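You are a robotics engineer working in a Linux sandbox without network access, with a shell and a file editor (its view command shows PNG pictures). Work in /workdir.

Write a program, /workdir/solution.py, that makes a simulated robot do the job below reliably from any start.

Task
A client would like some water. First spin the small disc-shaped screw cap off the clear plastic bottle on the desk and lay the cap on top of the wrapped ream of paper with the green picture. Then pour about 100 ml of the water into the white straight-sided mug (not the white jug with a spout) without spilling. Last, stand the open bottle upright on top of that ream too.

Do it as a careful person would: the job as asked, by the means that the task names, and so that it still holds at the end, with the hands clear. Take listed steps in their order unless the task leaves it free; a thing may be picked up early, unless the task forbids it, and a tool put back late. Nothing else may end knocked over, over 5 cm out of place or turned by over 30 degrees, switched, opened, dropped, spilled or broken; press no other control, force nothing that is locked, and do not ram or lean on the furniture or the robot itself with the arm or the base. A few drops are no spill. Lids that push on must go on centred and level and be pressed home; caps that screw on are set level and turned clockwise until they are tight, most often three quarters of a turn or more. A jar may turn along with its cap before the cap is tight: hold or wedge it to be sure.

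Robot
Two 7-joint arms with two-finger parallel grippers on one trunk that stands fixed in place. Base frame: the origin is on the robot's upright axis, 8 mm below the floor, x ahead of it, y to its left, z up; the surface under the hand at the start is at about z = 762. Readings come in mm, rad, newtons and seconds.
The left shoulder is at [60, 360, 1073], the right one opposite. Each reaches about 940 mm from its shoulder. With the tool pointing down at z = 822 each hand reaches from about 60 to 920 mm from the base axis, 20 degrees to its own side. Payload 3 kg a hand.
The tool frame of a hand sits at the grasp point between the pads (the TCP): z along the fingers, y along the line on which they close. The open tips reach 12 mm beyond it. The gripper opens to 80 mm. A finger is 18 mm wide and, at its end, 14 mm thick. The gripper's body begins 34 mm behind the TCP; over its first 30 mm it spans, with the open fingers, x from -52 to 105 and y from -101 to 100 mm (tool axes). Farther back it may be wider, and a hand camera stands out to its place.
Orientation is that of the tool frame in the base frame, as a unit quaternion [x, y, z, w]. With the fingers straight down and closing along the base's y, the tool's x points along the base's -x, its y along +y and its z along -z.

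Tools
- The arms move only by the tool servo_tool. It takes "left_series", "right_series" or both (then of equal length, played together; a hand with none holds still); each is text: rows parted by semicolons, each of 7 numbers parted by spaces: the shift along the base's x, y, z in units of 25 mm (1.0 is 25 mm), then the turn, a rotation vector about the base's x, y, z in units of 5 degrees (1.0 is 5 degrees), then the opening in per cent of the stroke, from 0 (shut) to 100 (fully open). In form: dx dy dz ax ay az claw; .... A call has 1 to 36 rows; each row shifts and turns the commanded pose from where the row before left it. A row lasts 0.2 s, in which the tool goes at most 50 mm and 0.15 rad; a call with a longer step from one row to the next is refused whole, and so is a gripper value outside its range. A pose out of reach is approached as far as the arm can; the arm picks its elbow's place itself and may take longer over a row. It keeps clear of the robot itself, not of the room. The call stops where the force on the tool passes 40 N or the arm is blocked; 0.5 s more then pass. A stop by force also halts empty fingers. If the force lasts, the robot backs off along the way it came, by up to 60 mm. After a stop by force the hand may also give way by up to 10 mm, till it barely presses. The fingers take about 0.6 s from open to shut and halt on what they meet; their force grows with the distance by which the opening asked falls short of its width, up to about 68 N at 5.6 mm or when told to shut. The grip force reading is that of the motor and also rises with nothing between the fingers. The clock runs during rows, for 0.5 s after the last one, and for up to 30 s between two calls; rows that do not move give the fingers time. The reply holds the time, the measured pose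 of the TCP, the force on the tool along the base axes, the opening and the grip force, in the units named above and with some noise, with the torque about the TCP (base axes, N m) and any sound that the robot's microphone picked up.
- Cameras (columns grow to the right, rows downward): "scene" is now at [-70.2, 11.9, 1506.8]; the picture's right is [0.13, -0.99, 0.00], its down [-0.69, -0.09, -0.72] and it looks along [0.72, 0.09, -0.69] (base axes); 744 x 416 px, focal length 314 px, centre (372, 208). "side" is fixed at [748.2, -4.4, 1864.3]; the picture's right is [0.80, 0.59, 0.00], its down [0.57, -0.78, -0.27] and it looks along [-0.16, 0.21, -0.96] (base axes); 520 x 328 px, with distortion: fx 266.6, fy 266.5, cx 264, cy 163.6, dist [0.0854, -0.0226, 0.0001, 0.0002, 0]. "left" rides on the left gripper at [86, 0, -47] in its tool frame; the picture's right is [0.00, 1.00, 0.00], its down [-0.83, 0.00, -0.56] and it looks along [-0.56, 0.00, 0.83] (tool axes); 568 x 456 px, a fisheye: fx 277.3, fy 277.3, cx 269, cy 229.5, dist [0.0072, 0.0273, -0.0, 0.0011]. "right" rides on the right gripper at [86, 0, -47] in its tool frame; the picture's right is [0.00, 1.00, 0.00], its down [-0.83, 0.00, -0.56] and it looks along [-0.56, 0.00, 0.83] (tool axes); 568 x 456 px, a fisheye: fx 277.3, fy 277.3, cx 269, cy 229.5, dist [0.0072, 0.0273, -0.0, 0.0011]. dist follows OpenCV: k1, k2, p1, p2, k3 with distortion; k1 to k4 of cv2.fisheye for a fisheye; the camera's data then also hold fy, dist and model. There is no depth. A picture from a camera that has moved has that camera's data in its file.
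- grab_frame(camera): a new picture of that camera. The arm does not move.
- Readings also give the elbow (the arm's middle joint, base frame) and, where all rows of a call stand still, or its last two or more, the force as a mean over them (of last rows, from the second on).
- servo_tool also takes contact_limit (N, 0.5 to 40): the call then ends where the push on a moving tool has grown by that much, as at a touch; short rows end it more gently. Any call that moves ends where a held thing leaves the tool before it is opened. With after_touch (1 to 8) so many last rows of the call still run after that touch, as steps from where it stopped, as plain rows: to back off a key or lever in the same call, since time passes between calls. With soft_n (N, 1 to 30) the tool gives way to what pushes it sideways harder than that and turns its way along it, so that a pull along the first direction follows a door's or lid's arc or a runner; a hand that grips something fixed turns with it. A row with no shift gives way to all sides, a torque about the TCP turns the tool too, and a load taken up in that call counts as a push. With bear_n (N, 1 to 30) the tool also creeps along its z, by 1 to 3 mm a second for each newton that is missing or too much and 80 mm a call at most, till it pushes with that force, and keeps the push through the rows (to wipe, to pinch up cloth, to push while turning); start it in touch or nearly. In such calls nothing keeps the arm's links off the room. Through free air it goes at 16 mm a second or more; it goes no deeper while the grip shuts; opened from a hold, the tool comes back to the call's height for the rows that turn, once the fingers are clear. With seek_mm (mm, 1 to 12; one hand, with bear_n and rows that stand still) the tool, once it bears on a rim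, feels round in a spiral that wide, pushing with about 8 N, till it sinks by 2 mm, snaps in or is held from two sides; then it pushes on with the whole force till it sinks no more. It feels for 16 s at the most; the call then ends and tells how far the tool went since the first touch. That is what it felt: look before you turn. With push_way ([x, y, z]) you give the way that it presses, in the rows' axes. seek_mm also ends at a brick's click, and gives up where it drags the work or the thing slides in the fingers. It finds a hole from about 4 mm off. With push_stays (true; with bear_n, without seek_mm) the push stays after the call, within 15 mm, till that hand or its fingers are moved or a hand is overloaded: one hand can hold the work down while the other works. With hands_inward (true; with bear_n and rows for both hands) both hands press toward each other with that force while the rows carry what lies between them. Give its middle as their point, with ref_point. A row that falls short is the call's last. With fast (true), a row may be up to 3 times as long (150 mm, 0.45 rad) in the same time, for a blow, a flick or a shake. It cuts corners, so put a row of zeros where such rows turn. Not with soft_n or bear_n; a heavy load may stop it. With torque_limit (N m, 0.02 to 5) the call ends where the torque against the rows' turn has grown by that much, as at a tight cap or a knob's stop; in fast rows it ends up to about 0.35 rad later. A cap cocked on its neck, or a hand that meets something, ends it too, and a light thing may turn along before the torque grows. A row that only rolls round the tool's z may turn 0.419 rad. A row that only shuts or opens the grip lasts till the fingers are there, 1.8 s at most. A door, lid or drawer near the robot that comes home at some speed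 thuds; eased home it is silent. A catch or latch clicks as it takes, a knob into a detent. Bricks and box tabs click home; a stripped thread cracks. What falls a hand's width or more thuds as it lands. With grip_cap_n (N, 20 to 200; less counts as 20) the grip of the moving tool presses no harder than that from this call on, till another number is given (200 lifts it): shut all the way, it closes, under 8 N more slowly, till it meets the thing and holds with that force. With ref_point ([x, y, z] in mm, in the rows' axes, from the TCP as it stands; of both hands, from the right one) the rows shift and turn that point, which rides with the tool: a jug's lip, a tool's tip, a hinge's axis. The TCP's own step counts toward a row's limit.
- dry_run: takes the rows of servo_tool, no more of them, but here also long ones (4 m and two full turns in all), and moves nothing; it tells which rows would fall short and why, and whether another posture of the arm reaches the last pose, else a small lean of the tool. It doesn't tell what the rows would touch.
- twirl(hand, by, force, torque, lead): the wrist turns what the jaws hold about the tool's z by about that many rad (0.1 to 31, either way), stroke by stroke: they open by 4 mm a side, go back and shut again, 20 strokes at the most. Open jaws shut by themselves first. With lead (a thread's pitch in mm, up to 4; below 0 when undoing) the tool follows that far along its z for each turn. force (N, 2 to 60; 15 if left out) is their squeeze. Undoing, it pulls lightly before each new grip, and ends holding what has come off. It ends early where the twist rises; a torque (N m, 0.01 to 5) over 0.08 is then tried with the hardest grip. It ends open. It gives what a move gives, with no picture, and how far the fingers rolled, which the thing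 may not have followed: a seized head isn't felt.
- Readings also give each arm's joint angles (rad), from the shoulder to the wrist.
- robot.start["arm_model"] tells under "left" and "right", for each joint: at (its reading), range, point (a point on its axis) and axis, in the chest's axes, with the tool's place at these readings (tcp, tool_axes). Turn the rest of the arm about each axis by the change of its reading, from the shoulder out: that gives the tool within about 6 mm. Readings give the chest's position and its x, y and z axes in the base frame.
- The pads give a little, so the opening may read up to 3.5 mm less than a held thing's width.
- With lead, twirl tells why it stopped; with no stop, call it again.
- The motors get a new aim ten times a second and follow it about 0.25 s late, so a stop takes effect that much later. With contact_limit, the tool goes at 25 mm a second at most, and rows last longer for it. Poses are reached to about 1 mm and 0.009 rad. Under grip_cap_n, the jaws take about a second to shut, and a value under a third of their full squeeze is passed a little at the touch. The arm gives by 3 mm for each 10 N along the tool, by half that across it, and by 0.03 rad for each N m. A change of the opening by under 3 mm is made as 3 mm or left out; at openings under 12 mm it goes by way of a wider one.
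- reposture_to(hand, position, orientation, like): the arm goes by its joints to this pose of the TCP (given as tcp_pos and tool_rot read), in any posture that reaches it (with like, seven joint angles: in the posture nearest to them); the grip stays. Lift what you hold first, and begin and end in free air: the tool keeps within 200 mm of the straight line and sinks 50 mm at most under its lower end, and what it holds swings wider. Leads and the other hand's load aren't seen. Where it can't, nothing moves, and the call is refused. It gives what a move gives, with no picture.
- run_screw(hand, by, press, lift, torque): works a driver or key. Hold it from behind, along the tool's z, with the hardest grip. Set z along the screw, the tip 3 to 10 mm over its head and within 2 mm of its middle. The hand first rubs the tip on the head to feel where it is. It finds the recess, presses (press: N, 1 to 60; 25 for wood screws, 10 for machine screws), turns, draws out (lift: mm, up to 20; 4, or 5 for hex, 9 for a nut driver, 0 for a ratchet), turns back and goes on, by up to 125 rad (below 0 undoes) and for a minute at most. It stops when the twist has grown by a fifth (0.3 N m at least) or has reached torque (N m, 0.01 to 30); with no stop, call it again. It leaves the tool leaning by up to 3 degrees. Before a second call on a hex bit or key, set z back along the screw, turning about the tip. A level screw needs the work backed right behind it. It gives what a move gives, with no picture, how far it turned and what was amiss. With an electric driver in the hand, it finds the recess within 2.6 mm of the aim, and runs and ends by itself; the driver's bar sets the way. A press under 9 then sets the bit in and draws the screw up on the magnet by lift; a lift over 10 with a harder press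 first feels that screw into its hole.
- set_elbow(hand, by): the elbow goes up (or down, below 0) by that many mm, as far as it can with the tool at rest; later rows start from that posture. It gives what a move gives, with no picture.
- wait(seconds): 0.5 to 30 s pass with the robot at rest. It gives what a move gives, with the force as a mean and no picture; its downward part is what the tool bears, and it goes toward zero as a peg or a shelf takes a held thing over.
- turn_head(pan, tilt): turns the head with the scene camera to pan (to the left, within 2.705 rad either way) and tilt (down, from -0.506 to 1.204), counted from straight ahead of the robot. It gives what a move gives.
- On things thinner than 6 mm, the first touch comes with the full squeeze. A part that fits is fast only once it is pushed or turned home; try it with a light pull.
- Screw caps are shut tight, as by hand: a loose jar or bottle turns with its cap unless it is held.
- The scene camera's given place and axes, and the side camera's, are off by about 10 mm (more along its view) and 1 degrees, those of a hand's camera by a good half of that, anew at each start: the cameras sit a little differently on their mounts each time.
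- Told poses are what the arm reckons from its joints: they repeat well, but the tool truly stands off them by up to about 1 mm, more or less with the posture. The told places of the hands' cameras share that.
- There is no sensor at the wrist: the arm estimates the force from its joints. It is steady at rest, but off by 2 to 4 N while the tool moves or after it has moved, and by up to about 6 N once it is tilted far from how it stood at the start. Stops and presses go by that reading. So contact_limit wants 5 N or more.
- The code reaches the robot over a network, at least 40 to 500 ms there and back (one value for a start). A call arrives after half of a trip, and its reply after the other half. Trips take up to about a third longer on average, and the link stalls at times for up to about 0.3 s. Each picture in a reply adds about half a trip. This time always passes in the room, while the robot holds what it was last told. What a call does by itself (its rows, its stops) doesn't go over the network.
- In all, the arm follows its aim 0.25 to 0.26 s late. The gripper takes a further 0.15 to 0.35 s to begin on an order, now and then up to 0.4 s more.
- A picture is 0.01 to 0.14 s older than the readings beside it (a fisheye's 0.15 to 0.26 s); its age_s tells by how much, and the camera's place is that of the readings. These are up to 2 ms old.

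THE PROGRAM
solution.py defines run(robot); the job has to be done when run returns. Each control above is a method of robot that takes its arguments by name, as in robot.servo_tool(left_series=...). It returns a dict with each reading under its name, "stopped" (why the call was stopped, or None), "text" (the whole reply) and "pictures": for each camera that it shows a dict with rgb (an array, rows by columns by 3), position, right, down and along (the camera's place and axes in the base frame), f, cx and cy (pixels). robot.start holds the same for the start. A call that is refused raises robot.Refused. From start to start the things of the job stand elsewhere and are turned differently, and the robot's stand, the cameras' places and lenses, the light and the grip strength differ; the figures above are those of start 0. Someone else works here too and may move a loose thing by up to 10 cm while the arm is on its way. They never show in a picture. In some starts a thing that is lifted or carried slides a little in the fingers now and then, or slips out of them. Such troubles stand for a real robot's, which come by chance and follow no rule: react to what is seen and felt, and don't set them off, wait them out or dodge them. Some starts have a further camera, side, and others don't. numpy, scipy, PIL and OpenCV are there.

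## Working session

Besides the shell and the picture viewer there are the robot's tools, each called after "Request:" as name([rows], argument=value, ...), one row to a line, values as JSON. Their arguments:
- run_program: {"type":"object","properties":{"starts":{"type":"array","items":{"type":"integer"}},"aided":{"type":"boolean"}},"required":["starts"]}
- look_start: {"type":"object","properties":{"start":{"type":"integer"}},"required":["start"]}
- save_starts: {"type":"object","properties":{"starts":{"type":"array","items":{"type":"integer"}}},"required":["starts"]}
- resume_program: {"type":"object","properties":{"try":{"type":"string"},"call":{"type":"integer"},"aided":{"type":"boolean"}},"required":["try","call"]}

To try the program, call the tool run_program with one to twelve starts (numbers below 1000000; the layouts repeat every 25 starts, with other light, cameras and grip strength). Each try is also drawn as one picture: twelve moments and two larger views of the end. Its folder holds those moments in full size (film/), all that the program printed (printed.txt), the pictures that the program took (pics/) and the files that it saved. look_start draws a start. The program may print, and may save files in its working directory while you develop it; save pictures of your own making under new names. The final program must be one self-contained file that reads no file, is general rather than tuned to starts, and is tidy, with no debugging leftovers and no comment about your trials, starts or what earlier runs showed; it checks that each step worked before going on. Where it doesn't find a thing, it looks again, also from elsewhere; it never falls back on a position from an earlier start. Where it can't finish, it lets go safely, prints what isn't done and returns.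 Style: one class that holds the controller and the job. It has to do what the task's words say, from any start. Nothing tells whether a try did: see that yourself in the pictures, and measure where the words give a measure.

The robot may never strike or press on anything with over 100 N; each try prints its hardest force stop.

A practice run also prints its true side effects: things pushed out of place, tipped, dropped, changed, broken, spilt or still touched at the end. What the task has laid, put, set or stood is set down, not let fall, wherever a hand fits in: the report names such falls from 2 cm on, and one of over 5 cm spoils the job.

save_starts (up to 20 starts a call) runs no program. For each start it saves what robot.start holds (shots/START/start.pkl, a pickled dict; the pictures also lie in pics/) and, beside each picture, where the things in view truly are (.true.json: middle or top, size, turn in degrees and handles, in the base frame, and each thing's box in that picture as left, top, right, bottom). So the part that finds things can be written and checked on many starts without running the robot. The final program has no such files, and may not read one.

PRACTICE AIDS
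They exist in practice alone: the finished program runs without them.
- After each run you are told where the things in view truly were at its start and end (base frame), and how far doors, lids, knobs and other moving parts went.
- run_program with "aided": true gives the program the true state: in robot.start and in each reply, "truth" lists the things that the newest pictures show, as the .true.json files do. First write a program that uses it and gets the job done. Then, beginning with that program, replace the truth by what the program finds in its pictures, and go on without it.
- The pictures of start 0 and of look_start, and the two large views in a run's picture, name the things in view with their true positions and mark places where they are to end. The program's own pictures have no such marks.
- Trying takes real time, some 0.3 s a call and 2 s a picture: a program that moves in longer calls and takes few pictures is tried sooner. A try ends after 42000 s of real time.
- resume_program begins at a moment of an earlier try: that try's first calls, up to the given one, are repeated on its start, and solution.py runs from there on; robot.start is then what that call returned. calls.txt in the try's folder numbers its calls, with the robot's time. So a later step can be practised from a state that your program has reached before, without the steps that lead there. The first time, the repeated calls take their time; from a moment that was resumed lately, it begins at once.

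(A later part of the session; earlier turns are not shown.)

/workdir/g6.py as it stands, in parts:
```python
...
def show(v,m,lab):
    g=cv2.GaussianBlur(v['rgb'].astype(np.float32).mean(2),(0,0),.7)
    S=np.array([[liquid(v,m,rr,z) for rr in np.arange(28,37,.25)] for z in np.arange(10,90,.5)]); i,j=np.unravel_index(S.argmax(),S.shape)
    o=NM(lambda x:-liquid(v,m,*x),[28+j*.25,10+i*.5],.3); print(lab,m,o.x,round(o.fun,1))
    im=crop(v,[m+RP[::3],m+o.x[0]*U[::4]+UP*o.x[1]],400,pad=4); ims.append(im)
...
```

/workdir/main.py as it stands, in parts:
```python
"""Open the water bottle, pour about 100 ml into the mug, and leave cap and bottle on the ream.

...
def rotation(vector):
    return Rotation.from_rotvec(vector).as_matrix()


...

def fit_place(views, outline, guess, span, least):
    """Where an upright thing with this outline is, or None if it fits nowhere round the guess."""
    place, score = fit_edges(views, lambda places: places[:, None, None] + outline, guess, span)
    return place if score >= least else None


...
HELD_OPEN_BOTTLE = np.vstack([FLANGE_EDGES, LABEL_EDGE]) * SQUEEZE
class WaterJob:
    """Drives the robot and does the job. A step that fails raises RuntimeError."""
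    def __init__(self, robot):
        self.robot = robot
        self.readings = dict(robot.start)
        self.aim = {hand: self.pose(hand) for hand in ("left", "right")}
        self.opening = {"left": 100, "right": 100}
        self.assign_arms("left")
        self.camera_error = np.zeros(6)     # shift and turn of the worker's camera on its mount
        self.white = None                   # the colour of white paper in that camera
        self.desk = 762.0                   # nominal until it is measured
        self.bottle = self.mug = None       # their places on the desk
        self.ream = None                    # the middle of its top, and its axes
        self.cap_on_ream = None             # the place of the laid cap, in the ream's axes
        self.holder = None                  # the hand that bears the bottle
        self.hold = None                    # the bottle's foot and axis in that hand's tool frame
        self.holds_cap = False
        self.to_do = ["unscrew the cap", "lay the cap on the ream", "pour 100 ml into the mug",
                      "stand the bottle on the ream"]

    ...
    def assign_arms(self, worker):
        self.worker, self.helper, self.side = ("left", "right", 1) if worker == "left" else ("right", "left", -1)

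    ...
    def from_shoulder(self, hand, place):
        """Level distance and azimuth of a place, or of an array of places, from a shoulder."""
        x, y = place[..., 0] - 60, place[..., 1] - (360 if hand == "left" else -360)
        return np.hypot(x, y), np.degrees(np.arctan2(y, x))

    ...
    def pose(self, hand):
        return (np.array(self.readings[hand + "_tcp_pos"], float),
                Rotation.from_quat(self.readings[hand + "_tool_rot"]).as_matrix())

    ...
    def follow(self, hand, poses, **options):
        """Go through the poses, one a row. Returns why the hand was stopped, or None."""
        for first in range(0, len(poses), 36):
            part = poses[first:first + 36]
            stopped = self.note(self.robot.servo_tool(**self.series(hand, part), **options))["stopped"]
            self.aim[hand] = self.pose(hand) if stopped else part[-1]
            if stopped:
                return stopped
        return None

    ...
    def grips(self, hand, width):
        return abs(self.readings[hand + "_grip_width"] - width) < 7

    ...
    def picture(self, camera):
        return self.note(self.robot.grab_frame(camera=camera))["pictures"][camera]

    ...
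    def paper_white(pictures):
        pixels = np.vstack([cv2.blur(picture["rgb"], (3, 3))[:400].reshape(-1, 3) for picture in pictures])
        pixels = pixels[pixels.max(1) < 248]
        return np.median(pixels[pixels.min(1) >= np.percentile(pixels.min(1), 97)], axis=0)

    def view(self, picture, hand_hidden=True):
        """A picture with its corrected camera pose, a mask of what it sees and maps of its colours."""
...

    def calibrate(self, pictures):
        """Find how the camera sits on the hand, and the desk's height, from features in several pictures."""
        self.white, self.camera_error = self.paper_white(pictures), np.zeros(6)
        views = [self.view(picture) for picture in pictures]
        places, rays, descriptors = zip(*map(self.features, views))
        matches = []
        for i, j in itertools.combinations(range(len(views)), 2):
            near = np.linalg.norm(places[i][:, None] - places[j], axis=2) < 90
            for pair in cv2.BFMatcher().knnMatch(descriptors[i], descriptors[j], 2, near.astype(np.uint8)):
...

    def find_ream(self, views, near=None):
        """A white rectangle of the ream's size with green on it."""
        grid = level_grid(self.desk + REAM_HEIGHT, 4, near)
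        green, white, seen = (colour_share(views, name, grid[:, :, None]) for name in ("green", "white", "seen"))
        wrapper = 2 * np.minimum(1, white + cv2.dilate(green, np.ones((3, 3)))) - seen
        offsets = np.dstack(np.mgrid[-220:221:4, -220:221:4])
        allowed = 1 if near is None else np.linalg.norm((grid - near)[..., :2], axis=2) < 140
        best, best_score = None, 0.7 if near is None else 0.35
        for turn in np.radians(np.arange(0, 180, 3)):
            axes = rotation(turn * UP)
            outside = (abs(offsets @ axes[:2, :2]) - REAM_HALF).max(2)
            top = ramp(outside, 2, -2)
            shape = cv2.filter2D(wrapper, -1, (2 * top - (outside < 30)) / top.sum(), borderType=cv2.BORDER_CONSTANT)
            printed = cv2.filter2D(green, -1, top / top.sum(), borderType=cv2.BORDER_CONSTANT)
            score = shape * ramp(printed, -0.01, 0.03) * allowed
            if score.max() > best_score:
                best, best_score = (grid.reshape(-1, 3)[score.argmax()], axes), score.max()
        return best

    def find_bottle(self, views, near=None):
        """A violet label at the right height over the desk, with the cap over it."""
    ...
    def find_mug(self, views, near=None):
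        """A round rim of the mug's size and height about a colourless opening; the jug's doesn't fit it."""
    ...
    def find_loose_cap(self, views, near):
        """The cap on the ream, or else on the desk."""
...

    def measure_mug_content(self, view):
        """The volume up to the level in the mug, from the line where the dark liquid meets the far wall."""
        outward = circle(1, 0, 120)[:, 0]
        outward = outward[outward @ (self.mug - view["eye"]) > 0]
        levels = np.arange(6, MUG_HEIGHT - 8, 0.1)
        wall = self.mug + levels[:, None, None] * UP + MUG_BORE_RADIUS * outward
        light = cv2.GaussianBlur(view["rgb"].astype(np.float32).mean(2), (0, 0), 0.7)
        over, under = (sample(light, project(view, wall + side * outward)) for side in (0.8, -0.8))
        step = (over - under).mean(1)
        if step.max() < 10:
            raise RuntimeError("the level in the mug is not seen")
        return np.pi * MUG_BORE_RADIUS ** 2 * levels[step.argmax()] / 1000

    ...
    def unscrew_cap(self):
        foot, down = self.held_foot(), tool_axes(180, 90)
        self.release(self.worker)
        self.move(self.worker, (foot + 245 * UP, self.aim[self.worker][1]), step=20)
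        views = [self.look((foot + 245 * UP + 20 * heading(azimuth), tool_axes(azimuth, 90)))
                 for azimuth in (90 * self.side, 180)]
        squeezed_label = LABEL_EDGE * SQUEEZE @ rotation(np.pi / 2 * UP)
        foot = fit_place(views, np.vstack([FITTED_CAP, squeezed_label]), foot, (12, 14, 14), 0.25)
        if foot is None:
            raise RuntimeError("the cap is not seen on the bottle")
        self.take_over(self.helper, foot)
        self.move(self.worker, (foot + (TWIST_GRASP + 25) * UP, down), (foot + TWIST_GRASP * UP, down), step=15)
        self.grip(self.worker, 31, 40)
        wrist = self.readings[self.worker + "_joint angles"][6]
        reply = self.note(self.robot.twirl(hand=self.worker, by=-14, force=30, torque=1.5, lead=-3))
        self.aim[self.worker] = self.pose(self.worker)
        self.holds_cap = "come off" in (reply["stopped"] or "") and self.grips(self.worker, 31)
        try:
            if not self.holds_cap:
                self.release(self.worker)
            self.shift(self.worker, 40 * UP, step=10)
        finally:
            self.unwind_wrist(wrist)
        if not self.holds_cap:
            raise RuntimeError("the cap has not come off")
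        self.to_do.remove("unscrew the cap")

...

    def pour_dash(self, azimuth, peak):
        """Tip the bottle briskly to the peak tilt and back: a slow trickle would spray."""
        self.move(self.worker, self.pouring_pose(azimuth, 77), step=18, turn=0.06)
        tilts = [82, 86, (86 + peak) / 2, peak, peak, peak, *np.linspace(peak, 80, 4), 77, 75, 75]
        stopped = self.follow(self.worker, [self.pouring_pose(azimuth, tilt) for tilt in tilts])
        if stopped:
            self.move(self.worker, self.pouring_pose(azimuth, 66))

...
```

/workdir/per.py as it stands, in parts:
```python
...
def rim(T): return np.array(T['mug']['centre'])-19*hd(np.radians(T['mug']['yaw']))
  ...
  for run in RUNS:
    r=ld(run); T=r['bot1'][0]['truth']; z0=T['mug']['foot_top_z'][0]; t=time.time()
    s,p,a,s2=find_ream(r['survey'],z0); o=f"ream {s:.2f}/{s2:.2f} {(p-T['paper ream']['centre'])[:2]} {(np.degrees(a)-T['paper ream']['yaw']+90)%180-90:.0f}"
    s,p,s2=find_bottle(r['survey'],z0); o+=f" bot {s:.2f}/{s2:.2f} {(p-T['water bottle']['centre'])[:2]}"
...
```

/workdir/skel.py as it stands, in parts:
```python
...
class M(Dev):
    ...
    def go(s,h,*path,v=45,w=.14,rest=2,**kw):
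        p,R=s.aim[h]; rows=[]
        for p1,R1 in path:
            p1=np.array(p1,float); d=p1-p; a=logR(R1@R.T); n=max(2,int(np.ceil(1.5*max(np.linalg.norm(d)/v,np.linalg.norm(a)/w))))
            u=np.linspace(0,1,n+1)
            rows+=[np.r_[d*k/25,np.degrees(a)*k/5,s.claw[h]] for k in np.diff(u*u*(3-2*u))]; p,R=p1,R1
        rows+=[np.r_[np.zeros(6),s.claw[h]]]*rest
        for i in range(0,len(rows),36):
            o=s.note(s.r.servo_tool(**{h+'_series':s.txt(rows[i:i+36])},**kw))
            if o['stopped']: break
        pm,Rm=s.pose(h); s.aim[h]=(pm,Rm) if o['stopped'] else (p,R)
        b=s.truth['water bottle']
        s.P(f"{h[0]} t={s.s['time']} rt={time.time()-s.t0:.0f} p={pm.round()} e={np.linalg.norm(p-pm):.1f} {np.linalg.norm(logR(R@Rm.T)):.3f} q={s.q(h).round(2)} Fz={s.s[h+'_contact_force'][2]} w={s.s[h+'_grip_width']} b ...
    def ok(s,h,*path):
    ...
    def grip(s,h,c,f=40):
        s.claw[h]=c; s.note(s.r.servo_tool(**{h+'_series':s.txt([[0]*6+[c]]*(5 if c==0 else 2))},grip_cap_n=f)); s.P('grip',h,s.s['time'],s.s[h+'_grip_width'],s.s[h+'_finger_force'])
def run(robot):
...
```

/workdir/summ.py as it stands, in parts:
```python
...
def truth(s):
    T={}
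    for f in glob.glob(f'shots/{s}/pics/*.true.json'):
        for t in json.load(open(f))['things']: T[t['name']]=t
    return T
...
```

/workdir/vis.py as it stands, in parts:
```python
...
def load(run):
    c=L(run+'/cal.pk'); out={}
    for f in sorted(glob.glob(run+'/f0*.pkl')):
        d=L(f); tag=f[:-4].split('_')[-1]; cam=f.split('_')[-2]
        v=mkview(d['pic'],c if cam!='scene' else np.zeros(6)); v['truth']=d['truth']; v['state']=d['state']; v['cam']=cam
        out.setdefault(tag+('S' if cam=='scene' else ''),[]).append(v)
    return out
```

```bash
cd /workdir && cat > wrap.py <<'E'
"""Development wrapper: runs main.py with logging; the job itself never sees the truth."""
import sys,time,pickle,os,traceback
import numpy as np
import main as M
np.set_printoptions(precision=2,suppress=True,linewidth=250)
class Proxy:
    def __init__(s,r):
        s.r=r; s.Refused=r.Refused; s.truth={}; s.n=0; s.c=0; s.state={}; s.log=open('log.txt','w'); s.t0=time.time(); s.start=s.take(r.start); s.job=None
    def P(s,*a): print(*a,file=s.log,flush=True)
    def take(s,o):
        o=dict(o)
        for t in o.pop('truth',None) or []:
            old=s.truth.get(t['name'])
            if old and t['name'] in('mug','paper ream') and np.linalg.norm(np.subtract(old['centre'],t['centre']))>3: s.P('MOVED',t['name'],old['centre'],t['centre'])
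            s.truth[t['name']]=t
        s.state.update({k:v for k,v in o.items() if k!='pictures'}); return o
    def where(s):
        f=sys._getframe(); st=[]
        while f: st.append(f.f_code.co_name); f=f.f_back
        return st[st.index('attempt')-1] if 'attempt' in st else '?'
    def __getattr__(s,name):
        def call(**kw):
            s.c+=1; o=s.take(getattr(s.r,name)(**kw)); S=s.state; pre=f"{s.c} {s.where()} t={S['time']} rt={time.time()-s.t0:.0f}"
            if name=='servo_tool':
                h='left' if 'left_series' in kw else 'right'
                s.P(pre,h[0],np.round(S[h+'_tcp_pos'],1),'q',np.array(S[h+'_joint angles']),'F',S[h+'_contact_force'],'w',S[h+'_grip_width'],S[h+'_finger_force'],('STOP '+o['stopped'][:110]) if o['stopped'] else '')
            elif name=='grab_frame':
                s.n+=1; c=kw['camera']; j=s.job
                pickle.dump(dict(pic=o['pictures'][c],truth=s.truth,state=dict(S),job={k:v for k,v in j.__dict__.items() if k not in('robot','readings') and not callable(v)}),open(f"f{s.n:03d}_{c}_{s.where().replace('_','')}.pkl",'wb'))
                T=s.truth; s.P(pre,'pic',s.n,*[f"{k[-6:]}={T[k]['centre']}/{T[k].get('tilt')}" for k in('water bottle','lid') if k in T])
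            elif name=='dry_run': s.P(pre,'dry',o['text'][:150])
            else: s.P(pre,name,o['text'].split('\n')[-3:] if name=='twirl' else '')
            return o
        return call
def go(robot,pour=True,prep=None):
    p=Proxy(robot); fe=M.fit_edges
    def fit(views,f,guess,span,blur=2.):
        x,sc=fe(views,f,guess,span,blur); fr=sys._getframe(1); fr=fr.f_back if fr.f_code.co_name=='fit_place' else fr
        p.P('   fit',fr.f_code.co_name,f'{sc:.2f}',x,'d',x-np.array(guess)); return x,sc
    M.fit_edges=fit
    j=M.WaterJob(p); p.job=j
    def spy(name,show):
        f=getattr(j,name)
        def g(*a,**k): r=f(*a,**k); p.P('   '+name,*show(r,a)); return r
        g.__name__=name; setattr(j,name,g)
    spy('calibrate',lambda r,a:(j.camera_error[:3],np.degrees(j.camera_error[3:]),j.desk,p.truth.get('mug',{}).get('foot_top_z')))
    spy('find_ream',lambda r,a:(None,) if r is None else (r[0],np.degrees(np.arctan2(r[1][1,0],r[1][0,0])).round(),p.truth.get('paper ream',{}).get('centre'),p.truth.get('paper ream',{}).get('yaw')))
    if not pour:
        n=[0]; mm=j.measure_mug_content
        def dash(az,peak): n[0]+=1
        j.pour_dash=dash; j.measure_mug_content=lambda v:mm(v)+100*n[0]
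    spy('measure_mug_content',lambda r,a:(round(r,1),)); spy('pour_dash',lambda r,a:a)
    pr=print
    M.print=lambda *a:(pr(*a),p.P('PRINT',*a))
    if prep: prep(j,p)
    j.run()
E
cat > solution.py <<'E'
import sys; sys.path.insert(0,'/workdir')
import wrap
def run(robot): wrap.go(robot,pour=False)
E
cat > off1.py <<'E'
import main as M, numpy as np, glob, pickle, time
from per import rim
np.set_printoptions(precision=2,suppress=True,linewidth=250)
L=lambda f:pickle.load(open(f,'rb'))
class R: pass
fe=M.fit_edges; SC=[]
def fit(*a,**k): x,s=fe(*a,**k); SC.append(s); return x,s
M.fit_edges=fit
def d2(p,t): return f'{SC[-1]:.2f}'+(' None' if p is None else str((p-t).round(1)))
if __name__=='__main__':
  for run in sorted(glob.glob('runs/015_*')):
    D={}
    for f in sorted(glob.glob(run+'/f0*.pkl')): D.setdefault(f[:-4].split('_')[-1]+('S' if 'scene' in f else ''),[]).append(L(f))
    r=R(); r.start=D['survey'][0]['state']; j=M.WaterJob(r); T=D['bot1'][0]['truth']; z0=T['mug']['foot_top_z'][0]
    p=D['firstS'][0]['pic']; j.white=j.paper_white([p]); rm=j.find_ream([j.view(p)]); dist=j.from_shoulder('left',rm[0])[0]; j.assign_arms('left' if dist<990 else 'right')
    pics=[d['pic'] for d in D['survey']]; j.calibrate(pics); V=[j.view(p) for p in pics]
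    m=rim(T); m[2]=z0; B=lambda k:np.array(D[k][0]['truth']['water bottle']['centre'])-99*M.UP; b=B('bot1'); j.ream=j.find_ream(V)
    def v(k,op=100): j.readings=D[k][0]['state']; j.opening[j.worker]=op; return [j.view(D[k][0]['pic'])]
    o=[run[14:],round(dist),j.desk-z0,'b',d2(j.find_bottle(V),b),'m',d2(j.find_mug(V),m),'b1',d2(j.find_bottle(v('bot1'),b),b),d2(j.find_bottle(v('bot2'),b),b),d2(M.fit_place(v('bot3'),M.LABEL_EDGE,b,(5,5,3),0),b),
      'hang',d2(M.fit_place(v('hang',0),M.LABEL_EDGE,B('hang'),(12,3,12),0),B('hang')),'\n    side',d2(M.fit_place(v('side1')+v('side2'),M.HELD_OPEN_BOTTLE@M.rotation(j.side*np.pi/2*M.UP),B('side1'),(8,16,20),0),B('side1'))]
    c=np.array(D['caplaid'][0]['truth']['lid']['centre']); c[2]=j.desk+52
    o+=['cap',d2(M.fit_place(v('caplaid'),M.LOOSE_CAP,c,(15,15,0),0),c),d2(j.find_loose_cap(v('caplaid'),c),c),'mug',d2(j.find_mug(v('mug1',0),m),m)]
    j.mug=M.fit_place(v('mug2',0),M.MUG_RIM,m,(12,12,6),0); o+=[d2(j.mug,m),round(j.measure_mug_content(v('mug2',0)[0])),'stood',d2(M.fit_place(v('stood'),M.LABEL_EDGE,B('stood'),(20,20,6),0),B('stood'))]
    print(*o)
E
python3 off1.py
```

```text
108 1092 0.25 b 0.42[ 0.3 -0.6  0.2] m 0.71[ 1.  -0.7 -0.8] b1 0.63[0.2 0.6 0.2] 0.47[0.6 0.8 0.2] 0.51[0.8 0.9 1.1] hang 0.55[1.1 1.2 1.9] 
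    side 0.48[ 0.2  1.5 -1.4] cap 0.50[0.7 0.5 0. ] 0.40[321.7 -57.  -52. ] mug 0.55[-0.5  0.2 -2.6] 0.69[-0.6 -2.6  0.5] 114 stood 0.42[ 1.   0.1 -1.2]
131 842 -0.75 b 0.50[ 1.2 -1.8 -0.8] m 0.72[-0.3  0.   1.4] b1 0.63[ 0.2 -0.8 -0.8] 0.47[ 0.6 -1.  -0.8] 0.56[-1.  -0.4  2.4] hang 0.57[-1.6  0.6  2.4] 
    side 0.50[-1.   1.3  0.2] cap 0.72[ 1.1 -0.9  0. ] 0.72[ 1.1 -0.9  0. ] mug 0.61[-1.6  2.1  3. ] 0.61[-1.3  0.8  2.2] 113 stood 0.58[-0.8 -0.2 -1.3]
24 816 0.5 b 0.43[-0.9 -0.1  0.5] m 0.65[0.9 0.6 2. ] b1 0.60[-0.4 -0.7  0.5] 0.51[ 0.  -0.5  0.5] 0.55[-0.3 -0.   1.1] hang 0.52[-0.1  1.5  2. ] 
    side 0.50[-0.9 -0.8  1. ] cap 0.41[-0.6  0.2  0. ] 0.46[ -94.6 -301.1  -52. ] mug 0.58[-0.8  0.3  1.8] 0.63[-0.7 -0.8  0.8] 114 stood 0.50[-1.8 -2.  -0.2]
28 778 -0.25 b 0.59[ 2.8 -0.7 -0.2] m 0.72[ 1.  -0.9  2. ] b1 0.61[ 1.3 -1.  -0.2] 0.48[ 1.6 -1.2 -0.2] 0.56[-0.5  0.5  3.9] hang 0.56[-1.4  0.5  5. ] 
    side 0.53[-0.4  3.2  1.9] cap 0.43[ 0.2 -1.2  0. ] 0.52[ 243.9 -286.   -52. ] mug 0.62[ 0.4 -0.4  3.5] 0.63[ 0.  -1.7  3.8] 116 stood 0.54[-0.7  0.2  1. ]
31 818 0.5 b 0.50[ 2.2 -0.5  0.5] m 0.71[0.  1.2 4.5] b1 0.63[0.8 0.8 0.5] 0.53[1.1 0.2 0.5] 0.59[0.2 0.3 2. ] hang 0.51[ 1.2  0.6 -0.6] 
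    side 0.53[-1.7  0.9 -0.8] cap 0.64[0.8 0.5 0. ] 0.64[0.8 0.5 0. ] mug 0.66[-1.5  2.6  2.2] 0.67[-1.5  1.3  1.9] 114 stood 0.61[-1.5 -1.2 -1.1]
32 805 -0.25 b 0.59[ 1.2 -0.  -0.2] m 0.73[0.7 1.1 2.9] b1 0.61[ 1.   0.2 -0.2] 0.49[ 1.4  0.  -0.2] 0.61[-0.4  0.7  3.4] hang 0.59[1.  1.1 0.6] 
    side 0.53[-0.5  1.3  0.8] cap 0.54[ 1.  -0.6  0. ] 0.55[ 152.2 -159.     0. ] mug 0.65[-0.9  1.9  3.5] 0.68[-0.5  1.3  2.7] 114 stood 0.58[-0.9 -0.   1.4]
36 841 3.0 b 0.46[ 1.3 -0.2  3. ] m 0.65[1.8 1.2 4. ] b1 0.60[-1.2 -0.1  3. ] 0.44[-1.5 -0.   3. ] 0.58[ 0.8 -0.3  0.5] hang 0.57[0.4 0.3 0.1] 
    side 0.51[ 0.8 -2.4 -0.5] cap 0.37[-2.6  0.3  0. ] 0.47[268.7 254.5 -52. ] mug 0.63[ 2.   1.3 -0.4] 0.67[ 1.4  1.  -1. ] 113 stood 0.54[ 0.1 -3.3 -0.8]
39 864 0.5 b 0.61[1.4 0.5 0.5] m 0.70[0.6 1.7 1.4] b1 0.65[1.3 1.1 0.5] 0.58[1.3 1.4 0.5] 0.64[1.9 1.9 0.6] hang 0.57[1.3 0.5 2.5] 
    side 0.52[ 0.   0.6 -0.5] cap 0.41[ 0.9 -0.1  0. ] 0.53[242.8 297.5 -52. ] mug 0.60[-1.1  0.8  1. ] 0.64[-1.2  0.8  0.5] 113 stood 0.57[-0.6 -0.9 -1.2]
44 834 0.5 b 0.53[ 0.3 -1.4  0.5] m 0.69[-1.6  0.9  3.8] b1 0.60[ 0.7 -1.3  0.5] 0.54[ 0.5 -1.4  0.5] 0.56[ 1.3 -2.   0.1] hang 0.42[ 1.9 -0.3 -2.2] 
    side 0.51[ 1.6  0.2 -0.5] cap 0.44[-1.6 -0.7  0. ] 0.56[245.9 288.5 -52. ] mug 0.61[-0.8 -0.2 -0.3] 0.65[-1.1  0.3 -0.2] 113 stood 0.54[ 1.2 -3.7 -1.6]
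46 844 0.0 b 0.59[-0.6  0.7  0. ] m 0.66[1.5 3.  1.2] b1 0.61[-1.   1.2  0. ] 0.57[-1.   1.3  0. ] 0.60[ 0.   1.2 -0.8] hang 0.57[ 0.8  2.  -0.6] 
    side 0.47[-0.8 -1.   0. ] cap 0.42[-1.3  2.3  0. ] 0.39[  -1.7 -239.4    0. ] mug 0.64[-1.  -0.6 -0.7] 0.64[-1.3 -0.1 -1.3] 118 stood 0.57[-0.1 -2.9 -1.3]
58 735 0.5 b 0.61[ 0.4 -0.8  0.5] m 0.72[ 0.4 -1.  -0.7] b1 0.65[ 0.9 -0.6  0.5] 0.59[ 0.6 -0.6  0.5] 0.66[ 0.5 -0.5  1.2] hang 0.62[-0.9 -0.   3.2] 
    side 0.55[ 0.  -0.6  0. ] cap 0.47[-0.6 -0.5  0. ] 0.52[285.4 283.  -52. ] mug 0.73[-0.6 -0.5 -0.2] 0.66[-0.8  0.1  1. ] 117 stood 0.61[-0.4  0.6  0.3]
83 1110 -1.25 b 0.56[ 0.4  0.7 -1.2] m 0.69[-1.6 -1.5  2.9] b1 0.60[-0.3  0.7 -1.2] 0.41[ 0.4  1.1 -1.2] 0.42[-2.   0.1  3. ] hang 0.50[ 1.1  0.8 -3.3] 
    side 0.50[ 0.7 -0.9  1.4] cap 0.35[0.5 0.3 0. ] 0.47[283.3  11.3 -52. ] mug 0.62[-0.8 -0.5  3.3] 0.64[-0.6  0.1  2.4] 111 stood 0.30[0.8 0.3 2.3]
```

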